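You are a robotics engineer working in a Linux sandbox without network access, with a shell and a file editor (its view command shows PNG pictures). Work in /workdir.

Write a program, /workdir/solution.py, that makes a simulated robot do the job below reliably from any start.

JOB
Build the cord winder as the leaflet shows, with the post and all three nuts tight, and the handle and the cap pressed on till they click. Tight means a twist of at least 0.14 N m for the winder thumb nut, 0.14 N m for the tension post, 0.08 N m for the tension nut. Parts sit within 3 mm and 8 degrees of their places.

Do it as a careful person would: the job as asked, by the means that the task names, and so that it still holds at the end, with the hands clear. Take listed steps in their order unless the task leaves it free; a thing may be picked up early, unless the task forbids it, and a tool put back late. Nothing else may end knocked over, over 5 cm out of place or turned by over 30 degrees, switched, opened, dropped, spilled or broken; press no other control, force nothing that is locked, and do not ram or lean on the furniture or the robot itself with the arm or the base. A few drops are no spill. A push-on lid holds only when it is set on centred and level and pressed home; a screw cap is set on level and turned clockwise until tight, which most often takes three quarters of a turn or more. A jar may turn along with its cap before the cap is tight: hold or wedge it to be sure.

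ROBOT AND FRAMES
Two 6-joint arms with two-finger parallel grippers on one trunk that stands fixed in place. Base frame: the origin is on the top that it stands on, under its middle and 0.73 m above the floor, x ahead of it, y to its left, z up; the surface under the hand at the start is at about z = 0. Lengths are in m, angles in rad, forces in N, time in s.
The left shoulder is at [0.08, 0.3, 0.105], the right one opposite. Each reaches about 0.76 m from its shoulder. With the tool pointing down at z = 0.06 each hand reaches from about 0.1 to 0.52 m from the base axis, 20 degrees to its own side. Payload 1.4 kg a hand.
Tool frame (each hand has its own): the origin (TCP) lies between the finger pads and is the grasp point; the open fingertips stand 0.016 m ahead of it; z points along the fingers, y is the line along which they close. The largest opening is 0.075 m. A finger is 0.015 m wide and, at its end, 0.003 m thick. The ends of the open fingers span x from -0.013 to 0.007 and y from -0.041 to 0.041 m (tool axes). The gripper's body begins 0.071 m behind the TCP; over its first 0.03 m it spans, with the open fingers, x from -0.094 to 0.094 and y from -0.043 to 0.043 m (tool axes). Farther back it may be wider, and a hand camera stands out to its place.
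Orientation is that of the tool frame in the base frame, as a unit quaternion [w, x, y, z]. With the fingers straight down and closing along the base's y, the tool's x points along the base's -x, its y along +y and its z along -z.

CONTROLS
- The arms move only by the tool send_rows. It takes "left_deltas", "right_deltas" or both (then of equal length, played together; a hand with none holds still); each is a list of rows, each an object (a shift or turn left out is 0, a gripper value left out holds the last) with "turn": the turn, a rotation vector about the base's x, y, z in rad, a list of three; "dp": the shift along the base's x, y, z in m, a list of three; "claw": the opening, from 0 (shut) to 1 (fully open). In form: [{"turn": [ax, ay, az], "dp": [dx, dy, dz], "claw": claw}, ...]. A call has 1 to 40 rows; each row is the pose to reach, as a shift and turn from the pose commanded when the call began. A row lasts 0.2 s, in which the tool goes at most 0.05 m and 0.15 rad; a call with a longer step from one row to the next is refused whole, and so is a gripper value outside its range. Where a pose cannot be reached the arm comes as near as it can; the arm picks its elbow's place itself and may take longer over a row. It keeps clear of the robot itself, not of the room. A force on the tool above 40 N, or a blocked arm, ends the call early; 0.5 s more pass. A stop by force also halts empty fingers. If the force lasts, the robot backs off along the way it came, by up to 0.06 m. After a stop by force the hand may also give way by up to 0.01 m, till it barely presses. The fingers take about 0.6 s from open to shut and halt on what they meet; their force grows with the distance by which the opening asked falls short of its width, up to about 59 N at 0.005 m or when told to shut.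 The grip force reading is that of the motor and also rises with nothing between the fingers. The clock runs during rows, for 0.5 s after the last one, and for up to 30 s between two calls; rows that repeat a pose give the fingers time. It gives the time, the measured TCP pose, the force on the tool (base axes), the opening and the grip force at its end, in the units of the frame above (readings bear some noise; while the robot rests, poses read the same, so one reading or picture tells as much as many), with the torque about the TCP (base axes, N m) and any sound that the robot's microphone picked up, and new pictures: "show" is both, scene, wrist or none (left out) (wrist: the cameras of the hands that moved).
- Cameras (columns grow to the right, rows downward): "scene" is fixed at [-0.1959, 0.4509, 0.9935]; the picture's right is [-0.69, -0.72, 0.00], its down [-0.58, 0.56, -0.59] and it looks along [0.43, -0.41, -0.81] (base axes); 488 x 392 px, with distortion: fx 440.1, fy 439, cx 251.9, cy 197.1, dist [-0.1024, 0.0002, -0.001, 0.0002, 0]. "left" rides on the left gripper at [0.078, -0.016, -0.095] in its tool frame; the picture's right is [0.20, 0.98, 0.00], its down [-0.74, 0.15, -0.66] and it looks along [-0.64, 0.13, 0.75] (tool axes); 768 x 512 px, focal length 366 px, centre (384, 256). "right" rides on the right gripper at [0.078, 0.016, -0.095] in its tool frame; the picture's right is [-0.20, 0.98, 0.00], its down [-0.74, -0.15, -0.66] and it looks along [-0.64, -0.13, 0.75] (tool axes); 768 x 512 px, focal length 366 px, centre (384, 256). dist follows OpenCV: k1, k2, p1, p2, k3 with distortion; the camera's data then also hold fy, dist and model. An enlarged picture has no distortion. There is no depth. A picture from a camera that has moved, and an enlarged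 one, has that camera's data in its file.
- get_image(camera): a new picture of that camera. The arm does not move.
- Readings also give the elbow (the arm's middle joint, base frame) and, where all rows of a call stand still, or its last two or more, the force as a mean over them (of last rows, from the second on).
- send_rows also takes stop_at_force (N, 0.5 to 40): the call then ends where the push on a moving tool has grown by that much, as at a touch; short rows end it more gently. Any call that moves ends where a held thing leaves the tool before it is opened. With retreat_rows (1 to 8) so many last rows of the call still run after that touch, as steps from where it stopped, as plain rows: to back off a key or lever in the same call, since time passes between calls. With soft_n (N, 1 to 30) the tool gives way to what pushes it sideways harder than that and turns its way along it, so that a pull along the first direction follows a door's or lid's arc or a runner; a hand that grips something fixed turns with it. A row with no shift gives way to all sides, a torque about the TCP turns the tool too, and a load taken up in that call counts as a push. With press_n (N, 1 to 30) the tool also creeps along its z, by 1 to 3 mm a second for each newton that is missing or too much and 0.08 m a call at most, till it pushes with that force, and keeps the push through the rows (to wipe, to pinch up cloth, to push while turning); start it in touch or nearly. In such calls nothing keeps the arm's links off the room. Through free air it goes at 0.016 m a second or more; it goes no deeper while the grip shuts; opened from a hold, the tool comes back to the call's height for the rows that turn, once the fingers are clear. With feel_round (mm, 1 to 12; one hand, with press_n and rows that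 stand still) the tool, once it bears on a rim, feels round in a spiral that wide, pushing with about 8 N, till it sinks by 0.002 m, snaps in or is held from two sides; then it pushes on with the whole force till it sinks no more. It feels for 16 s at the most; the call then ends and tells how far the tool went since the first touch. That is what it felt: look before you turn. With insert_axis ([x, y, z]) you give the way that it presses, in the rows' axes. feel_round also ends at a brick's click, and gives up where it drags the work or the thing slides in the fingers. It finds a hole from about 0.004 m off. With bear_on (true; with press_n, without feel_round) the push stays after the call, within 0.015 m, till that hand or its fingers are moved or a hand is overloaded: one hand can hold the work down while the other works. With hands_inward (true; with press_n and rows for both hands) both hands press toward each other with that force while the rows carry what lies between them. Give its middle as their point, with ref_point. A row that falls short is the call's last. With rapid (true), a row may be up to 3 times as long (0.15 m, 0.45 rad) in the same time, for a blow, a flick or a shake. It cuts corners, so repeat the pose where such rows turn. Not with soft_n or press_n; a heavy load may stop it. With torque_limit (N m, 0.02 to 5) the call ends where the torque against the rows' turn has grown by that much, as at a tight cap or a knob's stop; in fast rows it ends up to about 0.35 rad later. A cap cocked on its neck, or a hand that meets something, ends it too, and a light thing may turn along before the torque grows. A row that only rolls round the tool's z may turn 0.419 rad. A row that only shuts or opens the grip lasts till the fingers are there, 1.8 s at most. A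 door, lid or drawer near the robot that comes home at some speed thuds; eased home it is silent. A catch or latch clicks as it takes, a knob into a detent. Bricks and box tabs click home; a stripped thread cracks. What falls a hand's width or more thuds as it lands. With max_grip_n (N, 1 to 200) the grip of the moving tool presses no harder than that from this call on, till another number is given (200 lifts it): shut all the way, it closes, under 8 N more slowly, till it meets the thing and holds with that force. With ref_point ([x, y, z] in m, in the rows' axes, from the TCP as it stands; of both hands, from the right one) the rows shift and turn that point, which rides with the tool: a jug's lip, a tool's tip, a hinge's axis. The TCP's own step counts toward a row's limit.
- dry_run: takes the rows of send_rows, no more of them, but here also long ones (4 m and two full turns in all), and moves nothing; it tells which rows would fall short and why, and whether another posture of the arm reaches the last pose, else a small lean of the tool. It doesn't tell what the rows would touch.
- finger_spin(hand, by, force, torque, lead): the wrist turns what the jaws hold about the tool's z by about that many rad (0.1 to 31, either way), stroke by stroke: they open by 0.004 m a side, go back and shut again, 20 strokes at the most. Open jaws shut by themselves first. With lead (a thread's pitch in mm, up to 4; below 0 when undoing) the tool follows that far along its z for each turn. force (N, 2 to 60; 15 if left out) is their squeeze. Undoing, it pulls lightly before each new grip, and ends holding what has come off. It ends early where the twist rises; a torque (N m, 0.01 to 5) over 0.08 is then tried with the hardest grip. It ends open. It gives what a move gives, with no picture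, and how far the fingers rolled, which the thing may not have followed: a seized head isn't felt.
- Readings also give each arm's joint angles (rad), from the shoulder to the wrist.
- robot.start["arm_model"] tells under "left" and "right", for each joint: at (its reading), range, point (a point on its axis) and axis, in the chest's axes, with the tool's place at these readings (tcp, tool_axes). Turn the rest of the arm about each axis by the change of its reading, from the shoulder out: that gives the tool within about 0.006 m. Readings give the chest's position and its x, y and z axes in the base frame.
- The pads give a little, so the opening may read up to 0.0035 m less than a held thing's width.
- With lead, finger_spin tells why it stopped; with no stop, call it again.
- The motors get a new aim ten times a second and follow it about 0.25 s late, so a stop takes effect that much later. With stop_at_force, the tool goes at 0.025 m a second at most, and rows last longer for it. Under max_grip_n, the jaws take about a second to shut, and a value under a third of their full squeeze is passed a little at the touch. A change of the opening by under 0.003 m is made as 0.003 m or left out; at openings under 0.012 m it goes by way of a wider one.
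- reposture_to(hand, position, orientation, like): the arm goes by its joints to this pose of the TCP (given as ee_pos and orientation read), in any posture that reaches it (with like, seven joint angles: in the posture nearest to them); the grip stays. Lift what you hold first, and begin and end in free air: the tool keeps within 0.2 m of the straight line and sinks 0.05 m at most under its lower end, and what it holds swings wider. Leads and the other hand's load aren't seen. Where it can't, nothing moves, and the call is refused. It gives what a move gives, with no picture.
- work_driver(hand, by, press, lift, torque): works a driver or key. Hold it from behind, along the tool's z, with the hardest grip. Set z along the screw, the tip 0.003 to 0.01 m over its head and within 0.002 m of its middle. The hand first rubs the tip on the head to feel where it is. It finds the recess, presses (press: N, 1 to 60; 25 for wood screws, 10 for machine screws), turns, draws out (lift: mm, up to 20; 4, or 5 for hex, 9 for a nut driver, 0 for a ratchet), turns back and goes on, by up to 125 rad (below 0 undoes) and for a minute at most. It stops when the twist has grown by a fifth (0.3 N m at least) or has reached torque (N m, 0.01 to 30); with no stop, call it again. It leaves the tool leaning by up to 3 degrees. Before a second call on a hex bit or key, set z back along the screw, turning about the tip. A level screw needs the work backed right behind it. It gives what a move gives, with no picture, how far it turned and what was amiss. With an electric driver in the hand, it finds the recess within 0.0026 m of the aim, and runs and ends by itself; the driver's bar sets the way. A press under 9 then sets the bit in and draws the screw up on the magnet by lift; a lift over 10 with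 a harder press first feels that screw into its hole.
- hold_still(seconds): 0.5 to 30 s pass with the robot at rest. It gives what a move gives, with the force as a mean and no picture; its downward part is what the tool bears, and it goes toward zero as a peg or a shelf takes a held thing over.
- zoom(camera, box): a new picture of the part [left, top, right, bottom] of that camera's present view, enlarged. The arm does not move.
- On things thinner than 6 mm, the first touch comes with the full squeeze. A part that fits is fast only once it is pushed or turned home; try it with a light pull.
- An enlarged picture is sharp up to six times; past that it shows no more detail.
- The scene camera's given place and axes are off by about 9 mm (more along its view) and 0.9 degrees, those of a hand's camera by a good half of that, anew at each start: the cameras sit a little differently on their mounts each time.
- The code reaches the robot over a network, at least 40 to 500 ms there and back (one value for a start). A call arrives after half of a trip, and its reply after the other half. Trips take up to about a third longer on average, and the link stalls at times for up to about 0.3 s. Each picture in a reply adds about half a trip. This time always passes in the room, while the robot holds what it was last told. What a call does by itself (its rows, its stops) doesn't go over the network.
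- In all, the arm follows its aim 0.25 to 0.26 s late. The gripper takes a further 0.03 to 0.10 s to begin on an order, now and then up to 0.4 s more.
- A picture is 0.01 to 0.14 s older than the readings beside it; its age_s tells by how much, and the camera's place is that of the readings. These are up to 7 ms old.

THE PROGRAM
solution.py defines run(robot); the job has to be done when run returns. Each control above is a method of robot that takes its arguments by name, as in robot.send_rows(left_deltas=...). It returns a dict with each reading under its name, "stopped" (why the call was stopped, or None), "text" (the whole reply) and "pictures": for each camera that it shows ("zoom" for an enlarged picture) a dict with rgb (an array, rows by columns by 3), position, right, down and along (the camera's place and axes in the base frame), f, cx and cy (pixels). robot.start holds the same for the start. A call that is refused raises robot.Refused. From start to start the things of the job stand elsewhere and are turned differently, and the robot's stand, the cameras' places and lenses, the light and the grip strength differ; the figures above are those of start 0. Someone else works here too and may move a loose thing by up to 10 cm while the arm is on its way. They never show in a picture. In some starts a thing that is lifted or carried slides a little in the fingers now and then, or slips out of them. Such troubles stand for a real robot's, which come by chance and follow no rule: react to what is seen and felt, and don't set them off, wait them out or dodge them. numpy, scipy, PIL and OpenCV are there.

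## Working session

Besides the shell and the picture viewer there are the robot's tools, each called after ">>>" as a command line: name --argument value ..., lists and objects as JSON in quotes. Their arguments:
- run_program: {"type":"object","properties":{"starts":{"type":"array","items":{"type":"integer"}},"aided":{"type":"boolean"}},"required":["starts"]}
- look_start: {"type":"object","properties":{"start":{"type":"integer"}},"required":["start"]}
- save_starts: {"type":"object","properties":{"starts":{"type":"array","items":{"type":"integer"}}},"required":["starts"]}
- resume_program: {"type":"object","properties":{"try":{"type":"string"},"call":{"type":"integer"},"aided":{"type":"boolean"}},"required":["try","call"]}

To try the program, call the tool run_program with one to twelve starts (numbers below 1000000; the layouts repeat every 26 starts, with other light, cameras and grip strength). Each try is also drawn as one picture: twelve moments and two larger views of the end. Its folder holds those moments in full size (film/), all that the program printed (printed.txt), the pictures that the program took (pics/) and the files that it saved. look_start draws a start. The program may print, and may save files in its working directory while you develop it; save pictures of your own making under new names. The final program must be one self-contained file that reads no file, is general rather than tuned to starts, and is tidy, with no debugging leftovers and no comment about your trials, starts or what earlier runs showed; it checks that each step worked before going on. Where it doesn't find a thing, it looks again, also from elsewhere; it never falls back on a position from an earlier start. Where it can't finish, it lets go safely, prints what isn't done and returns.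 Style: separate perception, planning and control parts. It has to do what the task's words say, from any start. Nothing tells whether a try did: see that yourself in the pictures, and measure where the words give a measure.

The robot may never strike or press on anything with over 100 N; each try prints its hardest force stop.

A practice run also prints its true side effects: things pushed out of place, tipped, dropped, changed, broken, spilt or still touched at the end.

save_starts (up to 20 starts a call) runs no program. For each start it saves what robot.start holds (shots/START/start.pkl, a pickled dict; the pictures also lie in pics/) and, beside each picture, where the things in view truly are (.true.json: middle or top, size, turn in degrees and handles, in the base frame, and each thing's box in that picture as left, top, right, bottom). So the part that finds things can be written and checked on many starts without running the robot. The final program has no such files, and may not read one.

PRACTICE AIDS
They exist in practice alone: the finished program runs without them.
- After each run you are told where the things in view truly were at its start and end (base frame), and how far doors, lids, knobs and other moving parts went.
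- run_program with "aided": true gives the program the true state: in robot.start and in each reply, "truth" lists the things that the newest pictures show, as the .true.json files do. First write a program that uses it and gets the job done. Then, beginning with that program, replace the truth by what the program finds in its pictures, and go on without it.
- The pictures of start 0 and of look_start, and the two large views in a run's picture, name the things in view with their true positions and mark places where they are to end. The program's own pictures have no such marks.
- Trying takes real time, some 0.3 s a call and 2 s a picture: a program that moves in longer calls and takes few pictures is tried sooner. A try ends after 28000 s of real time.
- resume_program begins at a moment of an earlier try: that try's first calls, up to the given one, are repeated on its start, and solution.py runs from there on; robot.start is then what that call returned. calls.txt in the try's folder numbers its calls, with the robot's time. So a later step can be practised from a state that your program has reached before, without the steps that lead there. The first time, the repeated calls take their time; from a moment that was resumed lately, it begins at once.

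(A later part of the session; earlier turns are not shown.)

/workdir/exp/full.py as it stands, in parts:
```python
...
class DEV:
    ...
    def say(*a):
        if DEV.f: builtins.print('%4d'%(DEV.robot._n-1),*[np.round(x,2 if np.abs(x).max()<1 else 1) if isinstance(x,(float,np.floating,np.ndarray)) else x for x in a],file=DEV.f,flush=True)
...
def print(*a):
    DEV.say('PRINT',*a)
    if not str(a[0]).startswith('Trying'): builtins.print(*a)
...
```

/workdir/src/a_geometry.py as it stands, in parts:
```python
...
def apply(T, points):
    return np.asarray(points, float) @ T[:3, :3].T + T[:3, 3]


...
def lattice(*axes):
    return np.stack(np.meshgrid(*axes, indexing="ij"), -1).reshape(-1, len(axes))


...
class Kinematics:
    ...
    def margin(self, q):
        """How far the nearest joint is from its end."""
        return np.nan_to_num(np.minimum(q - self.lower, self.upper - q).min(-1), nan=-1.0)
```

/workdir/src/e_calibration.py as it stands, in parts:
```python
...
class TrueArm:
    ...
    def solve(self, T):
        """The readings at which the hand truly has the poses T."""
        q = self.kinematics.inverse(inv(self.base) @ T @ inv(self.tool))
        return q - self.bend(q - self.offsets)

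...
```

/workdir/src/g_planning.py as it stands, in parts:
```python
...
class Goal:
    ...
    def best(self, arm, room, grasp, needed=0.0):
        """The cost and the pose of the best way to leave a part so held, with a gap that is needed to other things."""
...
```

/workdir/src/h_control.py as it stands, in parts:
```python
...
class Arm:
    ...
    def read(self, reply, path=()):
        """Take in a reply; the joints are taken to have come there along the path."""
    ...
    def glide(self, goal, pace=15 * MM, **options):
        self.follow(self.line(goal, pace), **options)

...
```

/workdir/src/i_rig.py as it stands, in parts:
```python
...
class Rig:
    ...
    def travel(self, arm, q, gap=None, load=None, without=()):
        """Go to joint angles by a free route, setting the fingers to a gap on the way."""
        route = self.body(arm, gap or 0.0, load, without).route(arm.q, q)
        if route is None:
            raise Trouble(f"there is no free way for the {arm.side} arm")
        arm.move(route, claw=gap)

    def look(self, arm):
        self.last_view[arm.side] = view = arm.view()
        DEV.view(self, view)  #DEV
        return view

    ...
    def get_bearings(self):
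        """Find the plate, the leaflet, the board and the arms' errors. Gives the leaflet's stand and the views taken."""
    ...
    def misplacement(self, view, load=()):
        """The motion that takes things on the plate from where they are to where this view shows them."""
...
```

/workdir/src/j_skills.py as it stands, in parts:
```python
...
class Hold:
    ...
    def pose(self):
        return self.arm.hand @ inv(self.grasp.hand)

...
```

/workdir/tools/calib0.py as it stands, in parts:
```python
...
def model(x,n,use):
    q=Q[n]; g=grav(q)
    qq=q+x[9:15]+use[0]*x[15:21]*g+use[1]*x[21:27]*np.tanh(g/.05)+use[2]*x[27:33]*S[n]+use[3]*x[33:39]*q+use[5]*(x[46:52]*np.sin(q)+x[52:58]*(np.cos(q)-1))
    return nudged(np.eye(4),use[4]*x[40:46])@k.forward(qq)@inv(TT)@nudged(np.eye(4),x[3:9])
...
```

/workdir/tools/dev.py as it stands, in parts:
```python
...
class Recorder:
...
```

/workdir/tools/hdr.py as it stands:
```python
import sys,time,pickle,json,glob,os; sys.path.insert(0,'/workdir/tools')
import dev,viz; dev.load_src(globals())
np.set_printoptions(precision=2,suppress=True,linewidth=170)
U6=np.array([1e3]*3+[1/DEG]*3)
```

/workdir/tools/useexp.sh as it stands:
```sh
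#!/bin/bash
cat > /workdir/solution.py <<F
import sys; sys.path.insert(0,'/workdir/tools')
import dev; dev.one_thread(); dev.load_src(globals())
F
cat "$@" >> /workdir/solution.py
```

```bash
cd /workdir && cat tools/t8.py; cat tools/fake.py | head -70; cat exp/common.py | head -40
```

```text
exec(open('/workdir/tools/hdr.py').read()); exec(open('tools/surv.py').read()); exec(open('exp/common.py').read())
dev.one_thread()
def world(s,built):
    cal,V,truth=load_cal(s); th={t['name']:t for t in truth}; up=lambda t:upright(*t['centre'][:2],0,t['yaw']*DEG)
    class R: start=pickle.load(open('shots/0/start.pkl','rb'))
    rig=Rig(R); rig.calibration=cal
    for sd,a in rig.arms.items(): a.model=cal.arms[sd]; a.kinematics=a.model.kinematics
    stand=up(th['cord winder leaflet']); rig.room.things+=[Thing(LEAFLET,stand@LEAFLET_FACE),Thing(BEHIND_LEAFLET,stand),Thing(PLATE,cal.plate),Thing(BOARD,up(th['winder parts board']))]
    job=Job(rig)
    for t in pickle.load(open('/workdir/v/truth.pkl','rb'))[s]:
        k=KN.get(t['name'])
        if k:
            T=pose(rotation=rot(EZ*t['yaw']*DEG)@rot(EX*(180-t['tilt'] if k is DISC else t['tilt'])*DEG)); T=shifted(T,t['centre']-apply(T,k.mesh.centre)); rig.room.things.append(Thing(k.mesh,T,k))
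    for st in STEPS[:built]:
        p=next(p for p in job.loose if p.kind is st.kind); p.pose=job.seat_of(st)@upright(0,0,0,np.pi*(st.kind is CRANK)); job.built[st]=p
    return rig,job
if __name__=='__main__':
  0 and print({k.name:[round(tilt_of(r)/DEG) for r in k.rests] for k in KIT})
  rng=np.random.default_rng(int(sys.argv[1]))
  for s in range(12):
    rig,job=world(s,0); out=[]
    for p in job.loose: p.pose=turned(p.pose,EZ*rng.uniform(0,6.3)*(abs(p.pose[2,2])<.9),p.middle)
    for p in job.loose:
        if level_under([t for t in rig.room.things if t.mesh is PLATE],p.middle):
            lay=Layover(p,job.spots(p)); c,t=plan_transfer(job.rooms(p),job.takings(p),lay.goal_for); out.append('clear %s %.0f'%(p.kind.name.split()[-1],c))
            if t: g=t.grasp.closed(); p.pose=lay.goal_for(g).best(t.arm,job.rooms(p)[t.arm],g)[1]
    for st in STEPS:
        part=min([p for p in job.loose if p.kind is st.kind],key=lambda p:-p.pose[2,2]*st.place[2,2]); t0=time.time()
        tk=job.takings(part); c,t,lay=plan_fetching(job.rooms(part),part,tk,functools.partial(job.goal_of,st),job.spots(part)); dt=time.time()-t0
        if c>9 or dt>2 or st.kind is GUIDE: out.append('%s%s %.0f%s (%.0fs)'%(st.kind.name.split()[-1],'' if tk else '[no take]',c,'L' if lay else '',dt))
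        part.pose=job.seat_of(st)@upright(0,0,0,np.pi*(st.kind is CRANK)); job.built[st]=part
    print(s,'; '.join(out),flush=True)
# offline check of the code path with a kinematic stand-in for the robot
exec(open('/workdir/tools/hdr.py').read()); exec(open('tools/surv.py').read())
cal,V,truth=load_cal(int(sys.argv[2])); st=pickle.load(open('shots/0/start.pkl','rb'))
class Fake:
    Refused=ValueError
    def __init__(s): s.start=st; s.k={sd:Kinematics(sd,st) for sd in('left','right')}; s.T={sd:k.forward(k.from_reply(st)) for sd,k in s.k.items()}; s.rows=0; s.gap=dict(left=.075,right=.075); s.calls=0
    def rep(s):
        r=dict(stopped=None,text='',clock=1); s.calls+=1
        for sd,k in s.k.items():
            q=k.inverse(s.T[sd]); assert k.margin(q)>0,q; a=np.zeros(7); a[k.REAL_JOINTS]=q*k.signs+k.ZERO; x,y,z,w=Rotation.from_matrix(s.T[sd][:3,:3]).as_quat()
            r.update({sd+'_joint angles':a,sd+'_orientation':[w,x,y,z],sd+'_ee_pos':s.T[sd][:3,3],sd+'_finger_gap':s.gap[sd],sd+'_contact_force':[0,0,0],sd+'_moment':[0,0,0]})
        return r
    def reposture_to(s,hand,position,orientation): w,x,y,z=orientation; s.T[hand]=pose(position,Rotation.from_quat([x,y,z,w]).as_matrix()); return s.rep()
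    def send_rows(s,**kw):
        for sd in s.k:
            rows=kw.get(sd+'_deltas')
            if rows:
                assert len(rows)<=40; T0=s.T[sd]; s.rows+=len(rows); s.gap[sd]=(rows[0]['claw'] or s.gap[sd]/.075*.6)*.075 if 'claw' in rows[0] else s.gap[sd]
                for r in rows:
                    T=nudged(T0,np.r_[r['dp'],r['turn']]); d=difference(T,s.T[sd]); assert np.linalg.norm(d[:3])<.05 and np.linalg.norm(d[3:])<.15,d; s.T[sd]=T
        return s.rep()
    def get_image(s,camera): return dict(pictures={camera:st['pictures'][camera]})
    def zoom(s,camera,box): return dict(pictures={'zoom':st['pictures'][camera]})
    def note(s,tag,**kw):
        if tag in('trouble','noview','end'): print(tag,kw)
exec(open('exp/common.py').read()); exec(open(sys.argv[1]).read())
F=Fake(); dev.Recorder=lambda r:r; os.getcwd=lambda:'start'+sys.argv[2]
fit_mount=lambda v:(v[0].arm.mount,.7)
def sight_plate(c,v):
    if c.plate is None: c.plate=cal.plate; c.state[:3]=cal.state[:3]
    return True
th={t['name']:t for t in truth}; up=lambda t:upright(*t['centre'][:2],0,t['yaw']*DEG)
find_leaflet=lambda v:up(th['cord winder leaflet']); find_board=lambda v:up(th['winder parts board'])
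dev.one_thread()
def fake_fit(v,T): return Fit(inv(v.camera)@T,np.eye(6),.8,1,1)
def search_part(v,pic,kind,point,r,things):
    p=min((t for t in RIG.room.things if t.kind is kind),key=lambda t:np.linalg.norm(t.middle-point)); return [fake_fit(v,p.pose)]
refit_part=lambda v,pic,part,r,th:fake_fit(v,part.pose)
fit_load=lambda v,pic,k,h:Fit(inv(v.arm.mount)@inv(h),np.eye(6),.8,1,1)
fit_in_view=lambda v,m,T,*a,**k:fake_fit(v,T)
fit_seated=lambda v,pic,k,S,th,play=1:fake_fit(v,S); bore_contrast=lambda *a:(0,1); Calibration.add=lambda *a:None
if len(sys.argv)>4: PLAN[int(sys.argv[2])]=(eval(sys.argv[4]),'own')
Hold.is_held=lambda s:True
_st=startup
def startup(r):
    global RIG; o=_st(r); RIG=o[0]; return o
Fake.finger_spin=lambda s,**k:s.rep()
import cProfile,pstats; pr=cProfile.Profile(); pr.enable(); run(F); pr.disable(); print(F.calls,F.rows); pstats.Stats(pr).sort_stats('cumtime').print_stats(int(sys.argv[3]))
import time, pickle, traceback
KN={'crank wheel':CRANK,'idler gear':IDLER,'reel pinion':PINION,'drive flange':DRIVE_FLANGE,'reel core':CORE,'top flange':TOP_FLANGE,'tension disc':DISC,'tension spring':SPRING,'cord guide':GUIDE,'winder thumb nut':THUMB_NUT,'idler cap':CAP,'crank handle':HANDLE,'tension post':POST,'tension nut':TENSION_NUT}
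def startup(robot):
    import os
    s=int(os.getcwd().split('start')[-1])%26
    rig=Rig(robot); rig.fold(); cal=rig.calibration; views=[]
    for arm in rig.arms.values():
        new=rig.first_views(arm); views+=new
        todo=new
        for rnd in range(2): todo=[v for v in todo if not sight_plate(cal,v)]
        if arm.side=='right':
            stand=find_leaflet(views); rig.room.things+=[Thing(LEAFLET,stand@LEAFLET_FACE),Thing(BEHIND_LEAFLET,stand)]
            rig.room.things.append(Thing(Mesh(box(215,700,-35,150,0,170)),stand))
            low=Thing(Mesh(box(-400,900,-900,900,0,70)),np.eye(4)); plate=Thing(PLATE,cal.plate); rig.room.things+=[low,plate]
        views+=rig.calibrate(arm,6)
    cal.anchor(); plate.pose=cal.plate; rig.room.things.remove(low)
    stand=find_leaflet(views[:10]); rig.board=Thing(BOARD,find_board(views)); rig.room.things.append(rig.board)
    truth=pickle.load(open('/workdir/v/truth.pkl','rb'))[s]
    tb=[upright(*th['centre'][:2],0,th['yaw']*DEG) for th in truth if 'board' in th['name']][0]; G=rig.board.pose@inv(tb)
    parts=[]
    for th in truth:
        k=KN.get(th['name'])
        if k:
            T=pose(rotation=rot(EX*(180-th['tilt'] if k is DISC else th['tilt'])*DEG)); T=shifted(T,apply(G,th['centre'])-apply(T,k.mesh.centre)); parts.append(Thing(k.mesh,T,k)); parts[-1].truth=th
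    rig.room.things+=parts; rig.plate=plate; rig.G=G; rig.stand=stand
    return rig,parts,views
def nearest_arm(rig,p): return min(rig.arms.values(),key=lambda a:np.linalg.norm(a.kinematics.origin[:2]-p[:2]))
```

```bash
cd /workdir && cat > exp/probe.py <<'E'
def run(robot):
    np.set_printoptions(suppress=True,linewidth=200,precision=1); DEV.robot=robot=dev.Recorder(robot); DEV.f=open('log.txt','w')
    k=int(os.getcwd().split('start')[-1])//26
    rig=Rig(robot); rig.get_bearings(); rig.room.things=[t for t in rig.room.things if t.mesh is not LOW_THINGS]
    plate=rig.calibration.plate; tip=apply(plate,[0,0,96.4*MM])
    arm=min(rig.arms.values(),key=lambda a:np.linalg.norm((a.kinematics.origin-tip)[:2])); rig.use(arm)
    gap=20*MM; best=None
    for yaw in np.arange(-100,101,10)*DEG:
        R=plate[:3,:3]@rot(yaw*EZ)@np.diag([1.,-1,-1])
        hs=np.array([pose(tip-R@np.array([x,y,z])*MM,R) for x,y,z in lattice([-20,-90],[-35,35],[30,-65])])
        m=arm.kinematics.margin(arm.model.solve(hs)).min()
        if best is None or m>best[0]: best=(m,R,yaw)
    m,R,yaw=best; builtins.print(arm.side,m,yaw/DEG)
    at=lambda x,y,z:pose(tip-R@np.array([x,y,z])*MM,R)
    rig.travel(arm,arm.model.solve(at(-20,0,40)),gap); v=rig.look(arm); sh=rig.misplacement(v); tip=apply(sh,tip)
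    for y in [(15,),(23,),(32,0),(-15,),(-23,),(-32,-42)][k]:
        out=[]
        for x in (-20,-35,-50,-62,-72,-82,-92,-102):
            vis=np.interp(x,[-80.5,-8.6],[-61.4,16]); z0=vis+34
            arm.glide(at(x,y,z0+5),12*MM); arm.glide(at(x,y,z0),4*MM)
            e0=apply(inv(arm.hand),tip)[2]*1e3-z0; res=None
            for z in np.arange(z0-4,max(vis-22,-76),-4):
                arm.glide(at(x,y,z),3*MM); p=apply(inv(arm.hand),tip)*1e3
                if p[2]-z-e0>3.5: res=p; break
            out.append('(%.0f,%.0f,%.0f%s)'%(*p,'' if res is not None else ' free')); DEV.say(x,y,p,arm.force,arm.reply[arm.side+'_moment'])
            arm.glide(at(x,y,z0+5),12*MM)
        builtins.print(y,' '.join(out))
E
tools/useexp.sh exp/full.py exp/probe.py; python3 -c "
import ast;ast.parse(open('/workdir/solution.py').read())"
```

```text
(no output)
```

>>> run_program --starts '[0,26,52,78,104,130]' --aided true

```text
start 0: the program ran to its end; ended at 314 s after 148 calls; force stops 0; side effects: none; picture: runs/013_start0/film.png
truly, at the start (base frame, m): crank wheel middle [0.36, 0.375, 0.031], turned 93.0 degrees; idler gear middle [0.113, 0.041, 0.01], turned -129.0 degrees; reel pinion middle [0.378, -0.035, 0.035], turned 163.0 degrees; drive flange middle [0.37, -0.268, 0.006], turned -70.0 degrees; tension disc middle [0.254, -0.345, 0.02], turned -90.0 degrees; tension disc middle [0.254, -0.41, 0.023], turned -90.0 degrees; cord guide middle [0.37, -0.472, 0.041], turned -90.0 degrees; idler cap middle [0.297, 0.078, 0.006], turned -105.0 degrees; crank handle middle [0.137, 0.191, 0.009], turned -176.0 degrees; winder thumb nut middle [0.432, -0.392, 0.007], turned 179.0 degrees; tension post middle [0.192, -0.563, 0.009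], turned -130.0 degrees; tension nut middle [0.19, -0.183, 0.007], turned 134.0 degrees; winder parts board middle [0.295, -0.398, 0.013], turned -90.0 degrees; cord winder leaflet middle [0.541, -0.149, 0.133], turned -86.0 degrees; cord cone middle [0.6, -0.43, 0.083], turned -90.0 degrees; cord cone middle [0.59, -0.545, 0.083], turned -90.0 degrees
truly, at the end (base frame, m): crank wheel middle [0.36, 0.375, 0.031], turned 93.0 degrees; idler gear middle [0.113, 0.041, 0.01], turned -129.0 degrees; reel pinion middle [0.378, -0.035, 0.035], turned 163.0 degrees; drive flange middle [0.37, -0.268, 0.006], turned -70.0 degrees; top flange middle [0.295, -0.6, 0.006], turned 131.0 degrees; tension disc middle [0.254, -0.345, 0.02], turned -90.0 degrees; tension disc middle [0.254, -0.41, 0.023], turned -90.0 degrees; cord guide middle [0.37, -0.472, 0.041], turned -90.0 degrees; winder thumb nut middle [0.236, -0.456, 0.019], turned -66.0 degrees; idler cap middle [0.297, 0.078, 0.006], turned -105.0 degrees; crank handle middle [0.137, 0.191, 0.009], turned -176.0 degrees; winder thumb nut middle [0.432, -0.392, 0.007], turned 179.0 degrees; tension nut middle [0.19, -0.183, 0.007], turned 134.0 degrees; cord winder leaflet middle [0.541, -0.149, 0.133], turned -86.0 degrees; winder parts board middle [0.295, -0.398, 0.013], turned -90.0 degrees; cord cone middle [0.6, -0.43, 0.083], turned -90.0 degrees
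right 0.2027532518674775 40.0
15 (-21,15,1) (-36,14,-15) (-51,15,-29) (-62,14,-38) (-72,13,-42) (-82,13,-47) (-91,14,-49) (-102,15,-74 free)

start 26: the program ran to its end; ended at 293 s after 151 calls; force stops 0; side effects: none; picture: runs/013_start26/film.png
truly, at the start (base frame, m): crank wheel middle [0.36, 0.375, 0.031], turned 93.0 degrees; idler gear middle [0.113, 0.041, 0.01], turned -129.0 degrees; reel pinion middle [0.378, -0.035, 0.035], turned 163.0 degrees; drive flange middle [0.37, -0.268, 0.006], turned -70.0 degrees; reel core middle [0.147, -0.445, 0.022], turned 95.0 degrees; top flange middle [0.295, -0.6, 0.006], turned 131.0 degrees; tension disc middle [0.254, -0.345, 0.02], turned -90.0 degrees; tension disc middle [0.254, -0.41, 0.023], turned -90.0 degrees; tension spring middle [0.181, -0.513, 0.007], turned 142.0 degrees; cord guide middle [0.37, -0.472, 0.041], turned -90.0 degrees; winder thumb nut middle [0.236, -0.456, 0.019], turned -66.0 degrees; crank handle middle [0.137, 0.191, 0.009], turned -176.0 degrees; winder thumb nut middle [0.432, -0.392, 0.007], turned 179.0 degrees; tension post middle [0.192, -0.563, 0.009], turned -130.0 degrees; tension nut middle [0.19, -0.183, 0.007], turned 134.0 degrees; winder parts board middle [0.295, -0.398, 0.013], turned -90.0 degrees
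truly, at the end (base frame, m): crank wheel middle [0.36, 0.375, 0.031], turned 93.0 degrees; idler gear middle [0.113, 0.041, 0.01], turned -129.0 degrees; reel pinion middle [0.378, -0.035, 0.035], turned 163.0 degrees; drive flange middle [0.37, -0.268, 0.006], turned -70.0 degrees; reel core middle [0.147, -0.445, 0.022], turned 95.0 degrees; top flange middle [0.295, -0.6, 0.006], turned 131.0 degrees; tension disc middle [0.254, -0.345, 0.02], turned -90.0 degrees; tension disc middle [0.254, -0.41, 0.023], turned -90.0 degrees; tension spring middle [0.181, -0.513, 0.007], turned 142.0 degrees; cord guide middle [0.37, -0.472, 0.041], turned -90.0 degrees; winder thumb nut middle [0.236, -0.456, 0.019], turned -66.0 degrees; idler cap middle [0.297, 0.078, 0.006], turned -105.0 degrees; crank handle middle [0.137, 0.191, 0.009], turned -176.0 degrees; winder thumb nut middle [0.432, -0.392, 0.007], turned 179.0 degrees; tension post middle [0.192, -0.563, 0.009], turned -130.0 degrees; tension nut middle [0.19, -0.183, 0.007], turned 134.0 degrees
right 0.20352983544733244 -50.0
23 (-22,23,-15 free) (-37,23,-18) (-51,23,-29) (-63,22,-38) (-73,23,-42) (-83,22,-46) (-93,23,-49) (-103,24,-74 free)

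start 52: the program ran to its end; ended at 530 s after 274 calls; force stops 0; side effects: none; picture: runs/013_start52/film.png
truly, at the start (base frame, m): crank wheel middle [0.36, 0.375, 0.031], turned 93.0 degrees; idler gear middle [0.113, 0.041, 0.01], turned -129.0 degrees; reel pinion middle [0.378, -0.035, 0.035], turned 163.0 degrees; drive flange middle [0.37, -0.268, 0.006], turned -70.0 degrees; tension disc middle [0.254, -0.345, 0.02], turned -90.0 degrees; tension disc middle [0.254, -0.41, 0.023], turned -90.0 degrees; cord guide middle [0.37, -0.472, 0.041], turned -90.0 degrees; winder thumb nut middle [0.236, -0.456, 0.019], turned -66.0 degrees; idler cap middle [0.297, 0.078, 0.006], turned -105.0 degrees; crank handle middle [0.137, 0.191, 0.009], turned -176.0 degrees; winder thumb nut middle [0.432, -0.392, 0.007], turned 179.0 degrees; tension nut middle [0.19, -0.183, 0.007], turned 134.0 degrees; winder parts board middle [0.295, -0.398, 0.013], turned -90.0 degrees; cord winder leaflet middle [0.541, -0.149, 0.133], turned -86.0 degrees; cord cone middle [0.6, -0.43, 0.083], turned -90.0 degrees; cord cone middle [0.59, -0.545, 0.083], turned -90.0 degrees
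truly, at the end (base frame, m): crank wheel middle [0.36, 0.375, 0.031], turned 93.0 degrees; idler gear middle [0.113, 0.041, 0.01], turned -129.0 degrees; reel pinion middle [0.378, -0.035, 0.035], turned 163.0 degrees; drive flange middle [0.37, -0.268, 0.006], turned -70.0 degrees; reel core middle [0.147, -0.445, 0.022], turned 95.0 degrees; top flange middle [0.295, -0.6, 0.006], turned 131.0 degrees; tension disc middle [0.254, -0.345, 0.02], turned -90.0 degrees; tension disc middle [0.254, -0.41, 0.023], turned -90.0 degrees; winder thumb nut middle [0.236, -0.456, 0.019], turned -66.0 degrees; idler cap middle [0.297, 0.078, 0.006], turned -105.0 degrees; crank handle middle [0.137, 0.191, 0.009], turned -176.0 degrees; winder thumb nut middle [0.432, -0.392, 0.007], turned 179.0 degrees; tension post middle [0.192, -0.563, 0.009], turned -130.0 degrees; tension nut middle [0.19, -0.183, 0.007], turned 134.0 degrees; winder parts board middle [0.295, -0.398, 0.013], turned -90.0 degrees; cord winder leaflet middle [0.541, -0.149, 0.133], turned -86.0 degrees
right 0.20541157050357542 -50.0
32 (-21,32,-14 free) (-36,32,-30 free) (-50,32,-45 free) (-63,32,-39) (-73,32,-43) (-83,32,-47) (-92,32,-49) (-103,32,-65)
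0 (-21,-0,-14 free) (-36,1,-30 free) (-51,-0,-47 free) (-63,0,-61 free) (-73,0,-61) (-83,-1,-61) (-93,0,-61) (-103,-0,-67)

start 78: the program ran to its end; ended at 301 s after 146 calls; force stops 0; side effects: none; picture: runs/013_start78/film.png
truly, at the start (base frame, m): crank wheel middle [0.36, 0.375, 0.031], turned 93.0 degrees; idler gear middle [0.113, 0.041, 0.01], turned -129.0 degrees; reel pinion middle [0.378, -0.035, 0.035], turned 163.0 degrees; drive flange middle [0.37, -0.268, 0.006], turned -70.0 degrees; reel core middle [0.147, -0.445, 0.022], turned 95.0 degrees; top flange middle [0.295, -0.6, 0.006], turned 131.0 degrees; tension disc middle [0.254, -0.345, 0.02], turned -90.0 degrees; tension disc middle [0.254, -0.41, 0.023], turned -90.0 degrees; tension spring middle [0.181, -0.513, 0.007], turned 142.0 degrees; cord guide middle [0.37, -0.472, 0.041], turned -90.0 degrees; winder thumb nut middle [0.236, -0.456, 0.019], turned -66.0 degrees; crank handle middle [0.137, 0.191, 0.009], turned -176.0 degrees; winder thumb nut middle [0.432, -0.392, 0.007], turned 179.0 degrees; tension post middle [0.192, -0.563, 0.009], turned -130.0 degrees; tension nut middle [0.19, -0.183, 0.007], turned 134.0 degrees; winder parts board middle [0.295, -0.398, 0.013], turned -90.0 degrees
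truly, at the end (base frame, m): crank wheel middle [0.36, 0.375, 0.031], turned 93.0 degrees; idler gear middle [0.113, 0.041, 0.01], turned -129.0 degrees; reel pinion middle [0.378, -0.035, 0.035], turned 163.0 degrees; drive flange middle [0.37, -0.268, 0.006], turned -70.0 degrees; reel core middle [0.147, -0.445, 0.022], turned 95.0 degrees; top flange middle [0.295, -0.6, 0.006], turned 131.0 degrees; tension disc middle [0.254, -0.345, 0.02], turned -90.0 degrees; tension disc middle [0.254, -0.41, 0.023], turned -90.0 degrees; tension spring middle [0.181, -0.513, 0.007], turned 142.0 degrees; cord guide middle [0.37, -0.472, 0.041], turned -90.0 degrees; winder thumb nut middle [0.236, -0.456, 0.019], turned -66.0 degrees; idler cap middle [0.297, 0.078, 0.006], turned -105.0 degrees; crank handle middle [0.137, 0.191, 0.009], turned -176.0 degrees; winder thumb nut middle [0.432, -0.392, 0.007], turned 179.0 degrees; tension post middle [0.192, -0.563, 0.009], turned -130.0 degrees; tension nut middle [0.198, -0.134, 0.007], turned 134.0 degrees
right 0.20352291974952127 -50.0
-15 (-21,-15,2) (-37,-15,-14) (-52,-15,-30) (-63,-15,-38) (-74,-15,-42) (-83,-15,-46) (-92,-15,-49) (-103,-15,-76 free)

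start 104: the program ran to its end; ended at 266 s after 150 calls; force stops 0; side effects: none; picture: runs/013_start104/film.png
truly, at the start (base frame, m): crank wheel middle [0.36, 0.375, 0.031], turned 93.0 degrees; idler gear middle [0.113, 0.041, 0.01], turned -129.0 degrees; reel pinion middle [0.378, -0.035, 0.035], turned 163.0 degrees; drive flange middle [0.37, -0.268, 0.006], turned -70.0 degrees; tension disc middle [0.254, -0.345, 0.02], turned -90.0 degrees; tension disc middle [0.254, -0.41, 0.023], turned -90.0 degrees; cord guide middle [0.37, -0.472, 0.041], turned -90.0 degrees; winder thumb nut middle [0.236, -0.456, 0.019], turned -66.0 degrees; idler cap middle [0.297, 0.078, 0.006], turned -105.0 degrees; crank handle middle [0.137, 0.191, 0.009], turned -176.0 degrees; winder thumb nut middle [0.432, -0.392, 0.007], turned 179.0 degrees; tension post middle [0.192, -0.563, 0.009], turned -130.0 degrees; tension nut middle [0.19, -0.183, 0.007], turned 134.0 degrees; winder parts board middle [0.295, -0.398, 0.013], turned -90.0 degrees; cord winder leaflet middle [0.541, -0.149, 0.133], turned -86.0 degrees; cord cone middle [0.6, -0.43, 0.083], turned -90.0 degrees
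truly, at the end (base frame, m): crank wheel middle [0.36, 0.375, 0.031], turned 93.0 degrees; idler gear middle [0.113, 0.041, 0.01], turned -129.0 degrees; reel pinion middle [0.378, -0.035, 0.035], turned 163.0 degrees; drive flange middle [0.37, -0.268, 0.006], turned -70.0 degrees; top flange middle [0.295, -0.6, 0.006], turned 131.0 degrees; tension disc middle [0.254, -0.345, 0.02], turned -90.0 degrees; tension disc middle [0.254, -0.41, 0.023], turned -90.0 degrees; cord guide middle [0.37, -0.472, 0.041], turned -90.0 degrees; idler cap middle [0.297, 0.078, 0.006], turned -105.0 degrees; crank handle middle [0.137, 0.191, 0.009], turned -176.0 degrees; winder thumb nut middle [0.432, -0.392, 0.007], turned 179.0 degrees; tension nut middle [0.19, -0.183, 0.007], turned 134.0 degrees; winder parts board middle [0.295, -0.398, 0.013], turned -90.0 degrees; cord winder leaflet middle [0.541, -0.149, 0.133], turned -86.0 degrees
right 0.2056000197969163 -50.0
-23 (-21,-23,-14 free) (-38,-23,-16) (-51,-23,-29) (-65,-23,-39) (-73,-23,-42) (-84,-22,-47) (-93,-23,-49) (-102,-23,-67)

start 130: the program ran to its end; ended at 560 s after 281 calls; force stops 0; side effects: none; picture: runs/013_start130/film.png
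truly, at the start (base frame, m): crank wheel middle [0.36, 0.375, 0.031], turned 93.0 degrees; idler gear middle [0.113, 0.041, 0.01], turned -129.0 degrees; reel pinion middle [0.378, -0.035, 0.035], turned 163.0 degrees; drive flange middle [0.37, -0.268, 0.006], turned -70.0 degrees; reel core middle [0.147, -0.445, 0.022], turned 95.0 degrees; top flange middle [0.295, -0.6, 0.006], turned 131.0 degrees; tension disc middle [0.254, -0.345, 0.02], turned -90.0 degrees; tension disc middle [0.254, -0.41, 0.023], turned -90.0 degrees; cord guide middle [0.37, -0.472, 0.041], turned -90.0 degrees; winder thumb nut middle [0.236, -0.456, 0.019], turned -66.0 degrees; crank handle middle [0.137, 0.191, 0.009], turned -176.0 degrees; winder thumb nut middle [0.432, -0.392, 0.007], turned 179.0 degrees; tension post middle [0.192, -0.563, 0.009], turned -130.0 degrees; tension nut middle [0.19, -0.183, 0.007], turned 134.0 degrees; winder parts board middle [0.295, -0.398, 0.013], turned -90.0 degrees; cord winder leaflet middle [0.541, -0.149, 0.133], turned -86.0 degrees
truly, at the end (base frame, m): crank wheel middle [0.36, 0.375, 0.031], turned 93.0 degrees; idler gear middle [0.113, 0.041, 0.01], turned -129.0 degrees; reel pinion middle [0.378, -0.035, 0.035], turned 163.0 degrees; drive flange middle [0.37, -0.268, 0.006], turned -70.0 degrees; reel core middle [0.147, -0.445, 0.022], turned 95.0 degrees; top flange middle [0.295, -0.6, 0.006], turned 131.0 degrees; tension disc middle [0.254, -0.345, 0.02], turned -90.0 degrees; tension disc middle [0.254, -0.41, 0.023], turned -90.0 degrees; cord guide middle [0.37, -0.472, 0.041], turned -90.0 degrees; winder thumb nut middle [0.236, -0.456, 0.019], turned -66.0 degrees; idler cap middle [0.297, 0.078, 0.006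], turned -105.0 degrees; crank handle middle [0.137, 0.191, 0.009], turned -176.0 degrees; winder thumb nut middle [0.432, -0.392, 0.007], turned 179.0 degrees; tension post middle [0.192, -0.563, 0.009], turned -130.0 degrees; tension nut middle [0.19, -0.183, 0.007], turned 134.0 degrees; winder parts board middle [0.295, -0.398, 0.013], turned -90.0 degrees
right 0.2051869610603357 -50.0
-32 (-21,-32,-15 free) (-36,-31,-31 free) (-49,-32,-43 free) (-63,-32,-38) (-72,-32,-42) (-83,-32,-46) (-93,-32,-49) (-103,-32,-67)
-42 (-21,-41,-16 free) (-36,-42,-30 free) (-50,-42,-46 free) (-63,-42,-58 free) (-73,-41,-74 free) (-82,-42,-76 free) (-92,-41,-76 free) (-102,-42,-75 free)
```

```bash
cd /workdir && grep -n "STEP" runs/012_start0/log.txt | cut -c1-70; awk '/STEP tension post/,/STEP lower/' runs/012_start0/log.txt | grep "stroke\|twist \|arc\|gauge\|gate" | cut -c1-110 | tail -42
```

```text
196: 272 STEP reel pinion t 510 cpu 144
224: 312 STEP idler gear t 582 cpu 158
256: 369 STEP crank wheel t 684 cpu 172
279: 417 STEP crank handle t 782 cpu 182
319: 530 STEP idler cap t 938 cpu 185
334: 560 STEP thumb nut on the crank wheel t 989 cpu 188
362: 675 STEP drive flange t 1281 cpu 190
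388: 732 STEP reel core t 1393 cpu 192
401: 763 STEP top flange t 1443 cpu 194
415: 799 STEP thumb nut on the reel t 1497 cpu 196
444: 903 STEP tension post t 1742 cpu 198
492:1065 STEP lower tension disc t 2047 cpu 201
 920   gauge 0.16
 927   gate 8.1 try 0 [-0.2 -1.   8.4] [7.  2.6 8. ] [-0.7 -1.2  4.3] true z 49 (est 49.0) tilt 2 yaw 172
 933   gate 8.1 try 1 [ 2.8 -0.9  8.1] [ 6.8 -0.2  8. ] [-0.4 -0.9  3.9] true z 49 (est 49.0) tilt 1 yaw 171
 936   gate 8.1 try 2 [-0.1  0.2  8.7] [6.1 2.3 8.2] [ 0.5 -1.2  3.8] true z 49 (est 49.1) tilt 1 yaw 172
 940   gate 8.1 try 3 [-0.  -0.1  7.9] [2.1 0.6 6.9] [-4.2  0.1  7.5] true z 48 (est 47.9) tilt 4 yaw 172
 943   gate 8.1 try 4 [0.2 0.4 8.2] [0.5 0.7 4. ] [-4.1 -1.6  6.4] true z 45 (est 45.0) tilt 0 yaw 171
 961   stroke tw -0.11 lag -1.7 dz -0.1 gap 17.3 [-0.3 -0.8  2.7] true z 45 (est 45.6) tilt 0 yaw 174 
 962   stroke tw 0.06 lag 0.3 dz -0.0 gap 17.0 [ 1.6 -0.5  3.2] true z 45 (est 45.6) tilt 0 yaw 86 
 965   arc [-0.  80.2]
 968   stroke tw 0.09 lag -0.1 dz -1.6 gap 17.3 [ 2.2 -0.4  1.3] true z 45 (est 42.2) tilt 0 yaw 6 
 973   stroke tw 0.04 lag 0.5 dz -0.9 gap 17.3 [-0.2  0.9 -0.9] true z 44 (est 42.9) tilt 0 yaw -73 
 978   stroke tw 0.03 lag 0.2 dz -1.6 gap 17.3 [ 0.6 -0.8  1.8] true z 44 (est 42.2) tilt 0 yaw -152 
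 983   stroke tw 0.02 lag 0.1 dz -1.3 gap 17.3 [ 1.4 -0.3  1.7] true z 44 (est 42.5) tilt 0 yaw 128 
 988   stroke tw 0.01 lag 0.5 dz -2.3 gap 17.3 [1.1 0.  1.5] true z 44 (est 41.5) tilt 0 yaw 50 
 993   stroke tw 0.06 lag 0.4 dz -2.2 gap 17.3 [1.6 0.5 2. ] true z 44 (est 41.6) tilt 0 yaw -29 
 998   stroke tw 0.02 lag 0.2 dz -1.3 gap 17.3 [ 0.4 -1.4  0.8] true z 43 (est 42.4) tilt 0 yaw -108 
1003   stroke tw 0.06 lag 0.2 dz -1.3 gap 17.3 [2.2 0.4 0.1] true z 43 (est 42.5) tilt 0 yaw 172 
1008   stroke tw 0.05 lag 0.4 dz -1.1 gap 17.3 [1.9 0.7 0.2] true z 43 (est 42.7) tilt 0 yaw 93 
1013   stroke tw 0.05 lag 0.0 dz -1.3 gap 17.3 [2.1 1.3 0.7] true z 43 (est 42.5) tilt 0 yaw 13 
1018   stroke tw 0.06 lag 0.4 dz -2.2 gap 17.3 [1.4 0.5 1. ] true z 42 (est 41.6) tilt 0 yaw -65 
1023   stroke tw 0.00 lag 0.3 dz -2.0 gap 17.3 [2.1 0.3 2. ] true z 42 (est 41.8) tilt 0 yaw -144 
1028   stroke tw 0.05 lag 0.5 dz -2.0 gap 17.3 [ 1.   1.2 -0.5] true z 42 (est 41.8) tilt 0 yaw 138 
1033   stroke tw 0.06 lag 0.2 dz -2.0 gap 17.3 [1.7 0.  0.1] true z 42 (est 41.8) tilt 0 yaw 58 
1038   stroke tw 0.05 lag 0.2 dz -1.6 gap 17.0 [1.7 1.  0.9] true z 42 (est 42.2) tilt 0 yaw -21 
1043   stroke tw 0.06 lag 0.5 dz -1.7 gap 17.0 [1.8 1.  0.7] true z 41 (est 42.1) tilt 0 yaw -100 
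1048   stroke tw 0.12 lag 0.7 dz -1.9 gap 17.0 [ 2.6 -0.9  2.2] true z 41 (est 41.9) tilt 0 yaw -172 
1053    twist 0.17 at 76.2 lag 1.2 [3.  1.7 1.6] true z 41 (est 42.4) tilt 0 yaw -174 
1054    twist 0.20 at 72.2 lag 1.6 [1.4 1.4 1.7] true z 41 (est 42.2) tilt 0 yaw -177 
1055    twist 0.20 at 68.2 lag 1.8 [ 1.3  1.6 -0.8] true z 41 (est 42.4) tilt 0 yaw 180 
1056    twist 0.14 at 64.2 lag 1.6 [-0.5  1.4  0.2] true z 41 (est 42.6) tilt 0 yaw 178 
1057    twist 0.23 at 60.2 lag 1.7 [1.7 1.2 0.7] true z 41 (est 42.6) tilt 0 yaw 178 
1058    twist 0.26 at 56.2 lag 1.8 [-0.2  1.9  0.3] true z 41 (est 42.4) tilt 0 yaw 175 
1059    twist 0.25 at 52.2 lag 2.0 [2.5 1.7 0.3] true z 41 (est 42.6) tilt 0 yaw 172 
1060    twist 0.44 at 48.2 lag 2.5 [ 3.1  2.1 -0.2] true z 41 (est 42.5) tilt 0 yaw 171 
```

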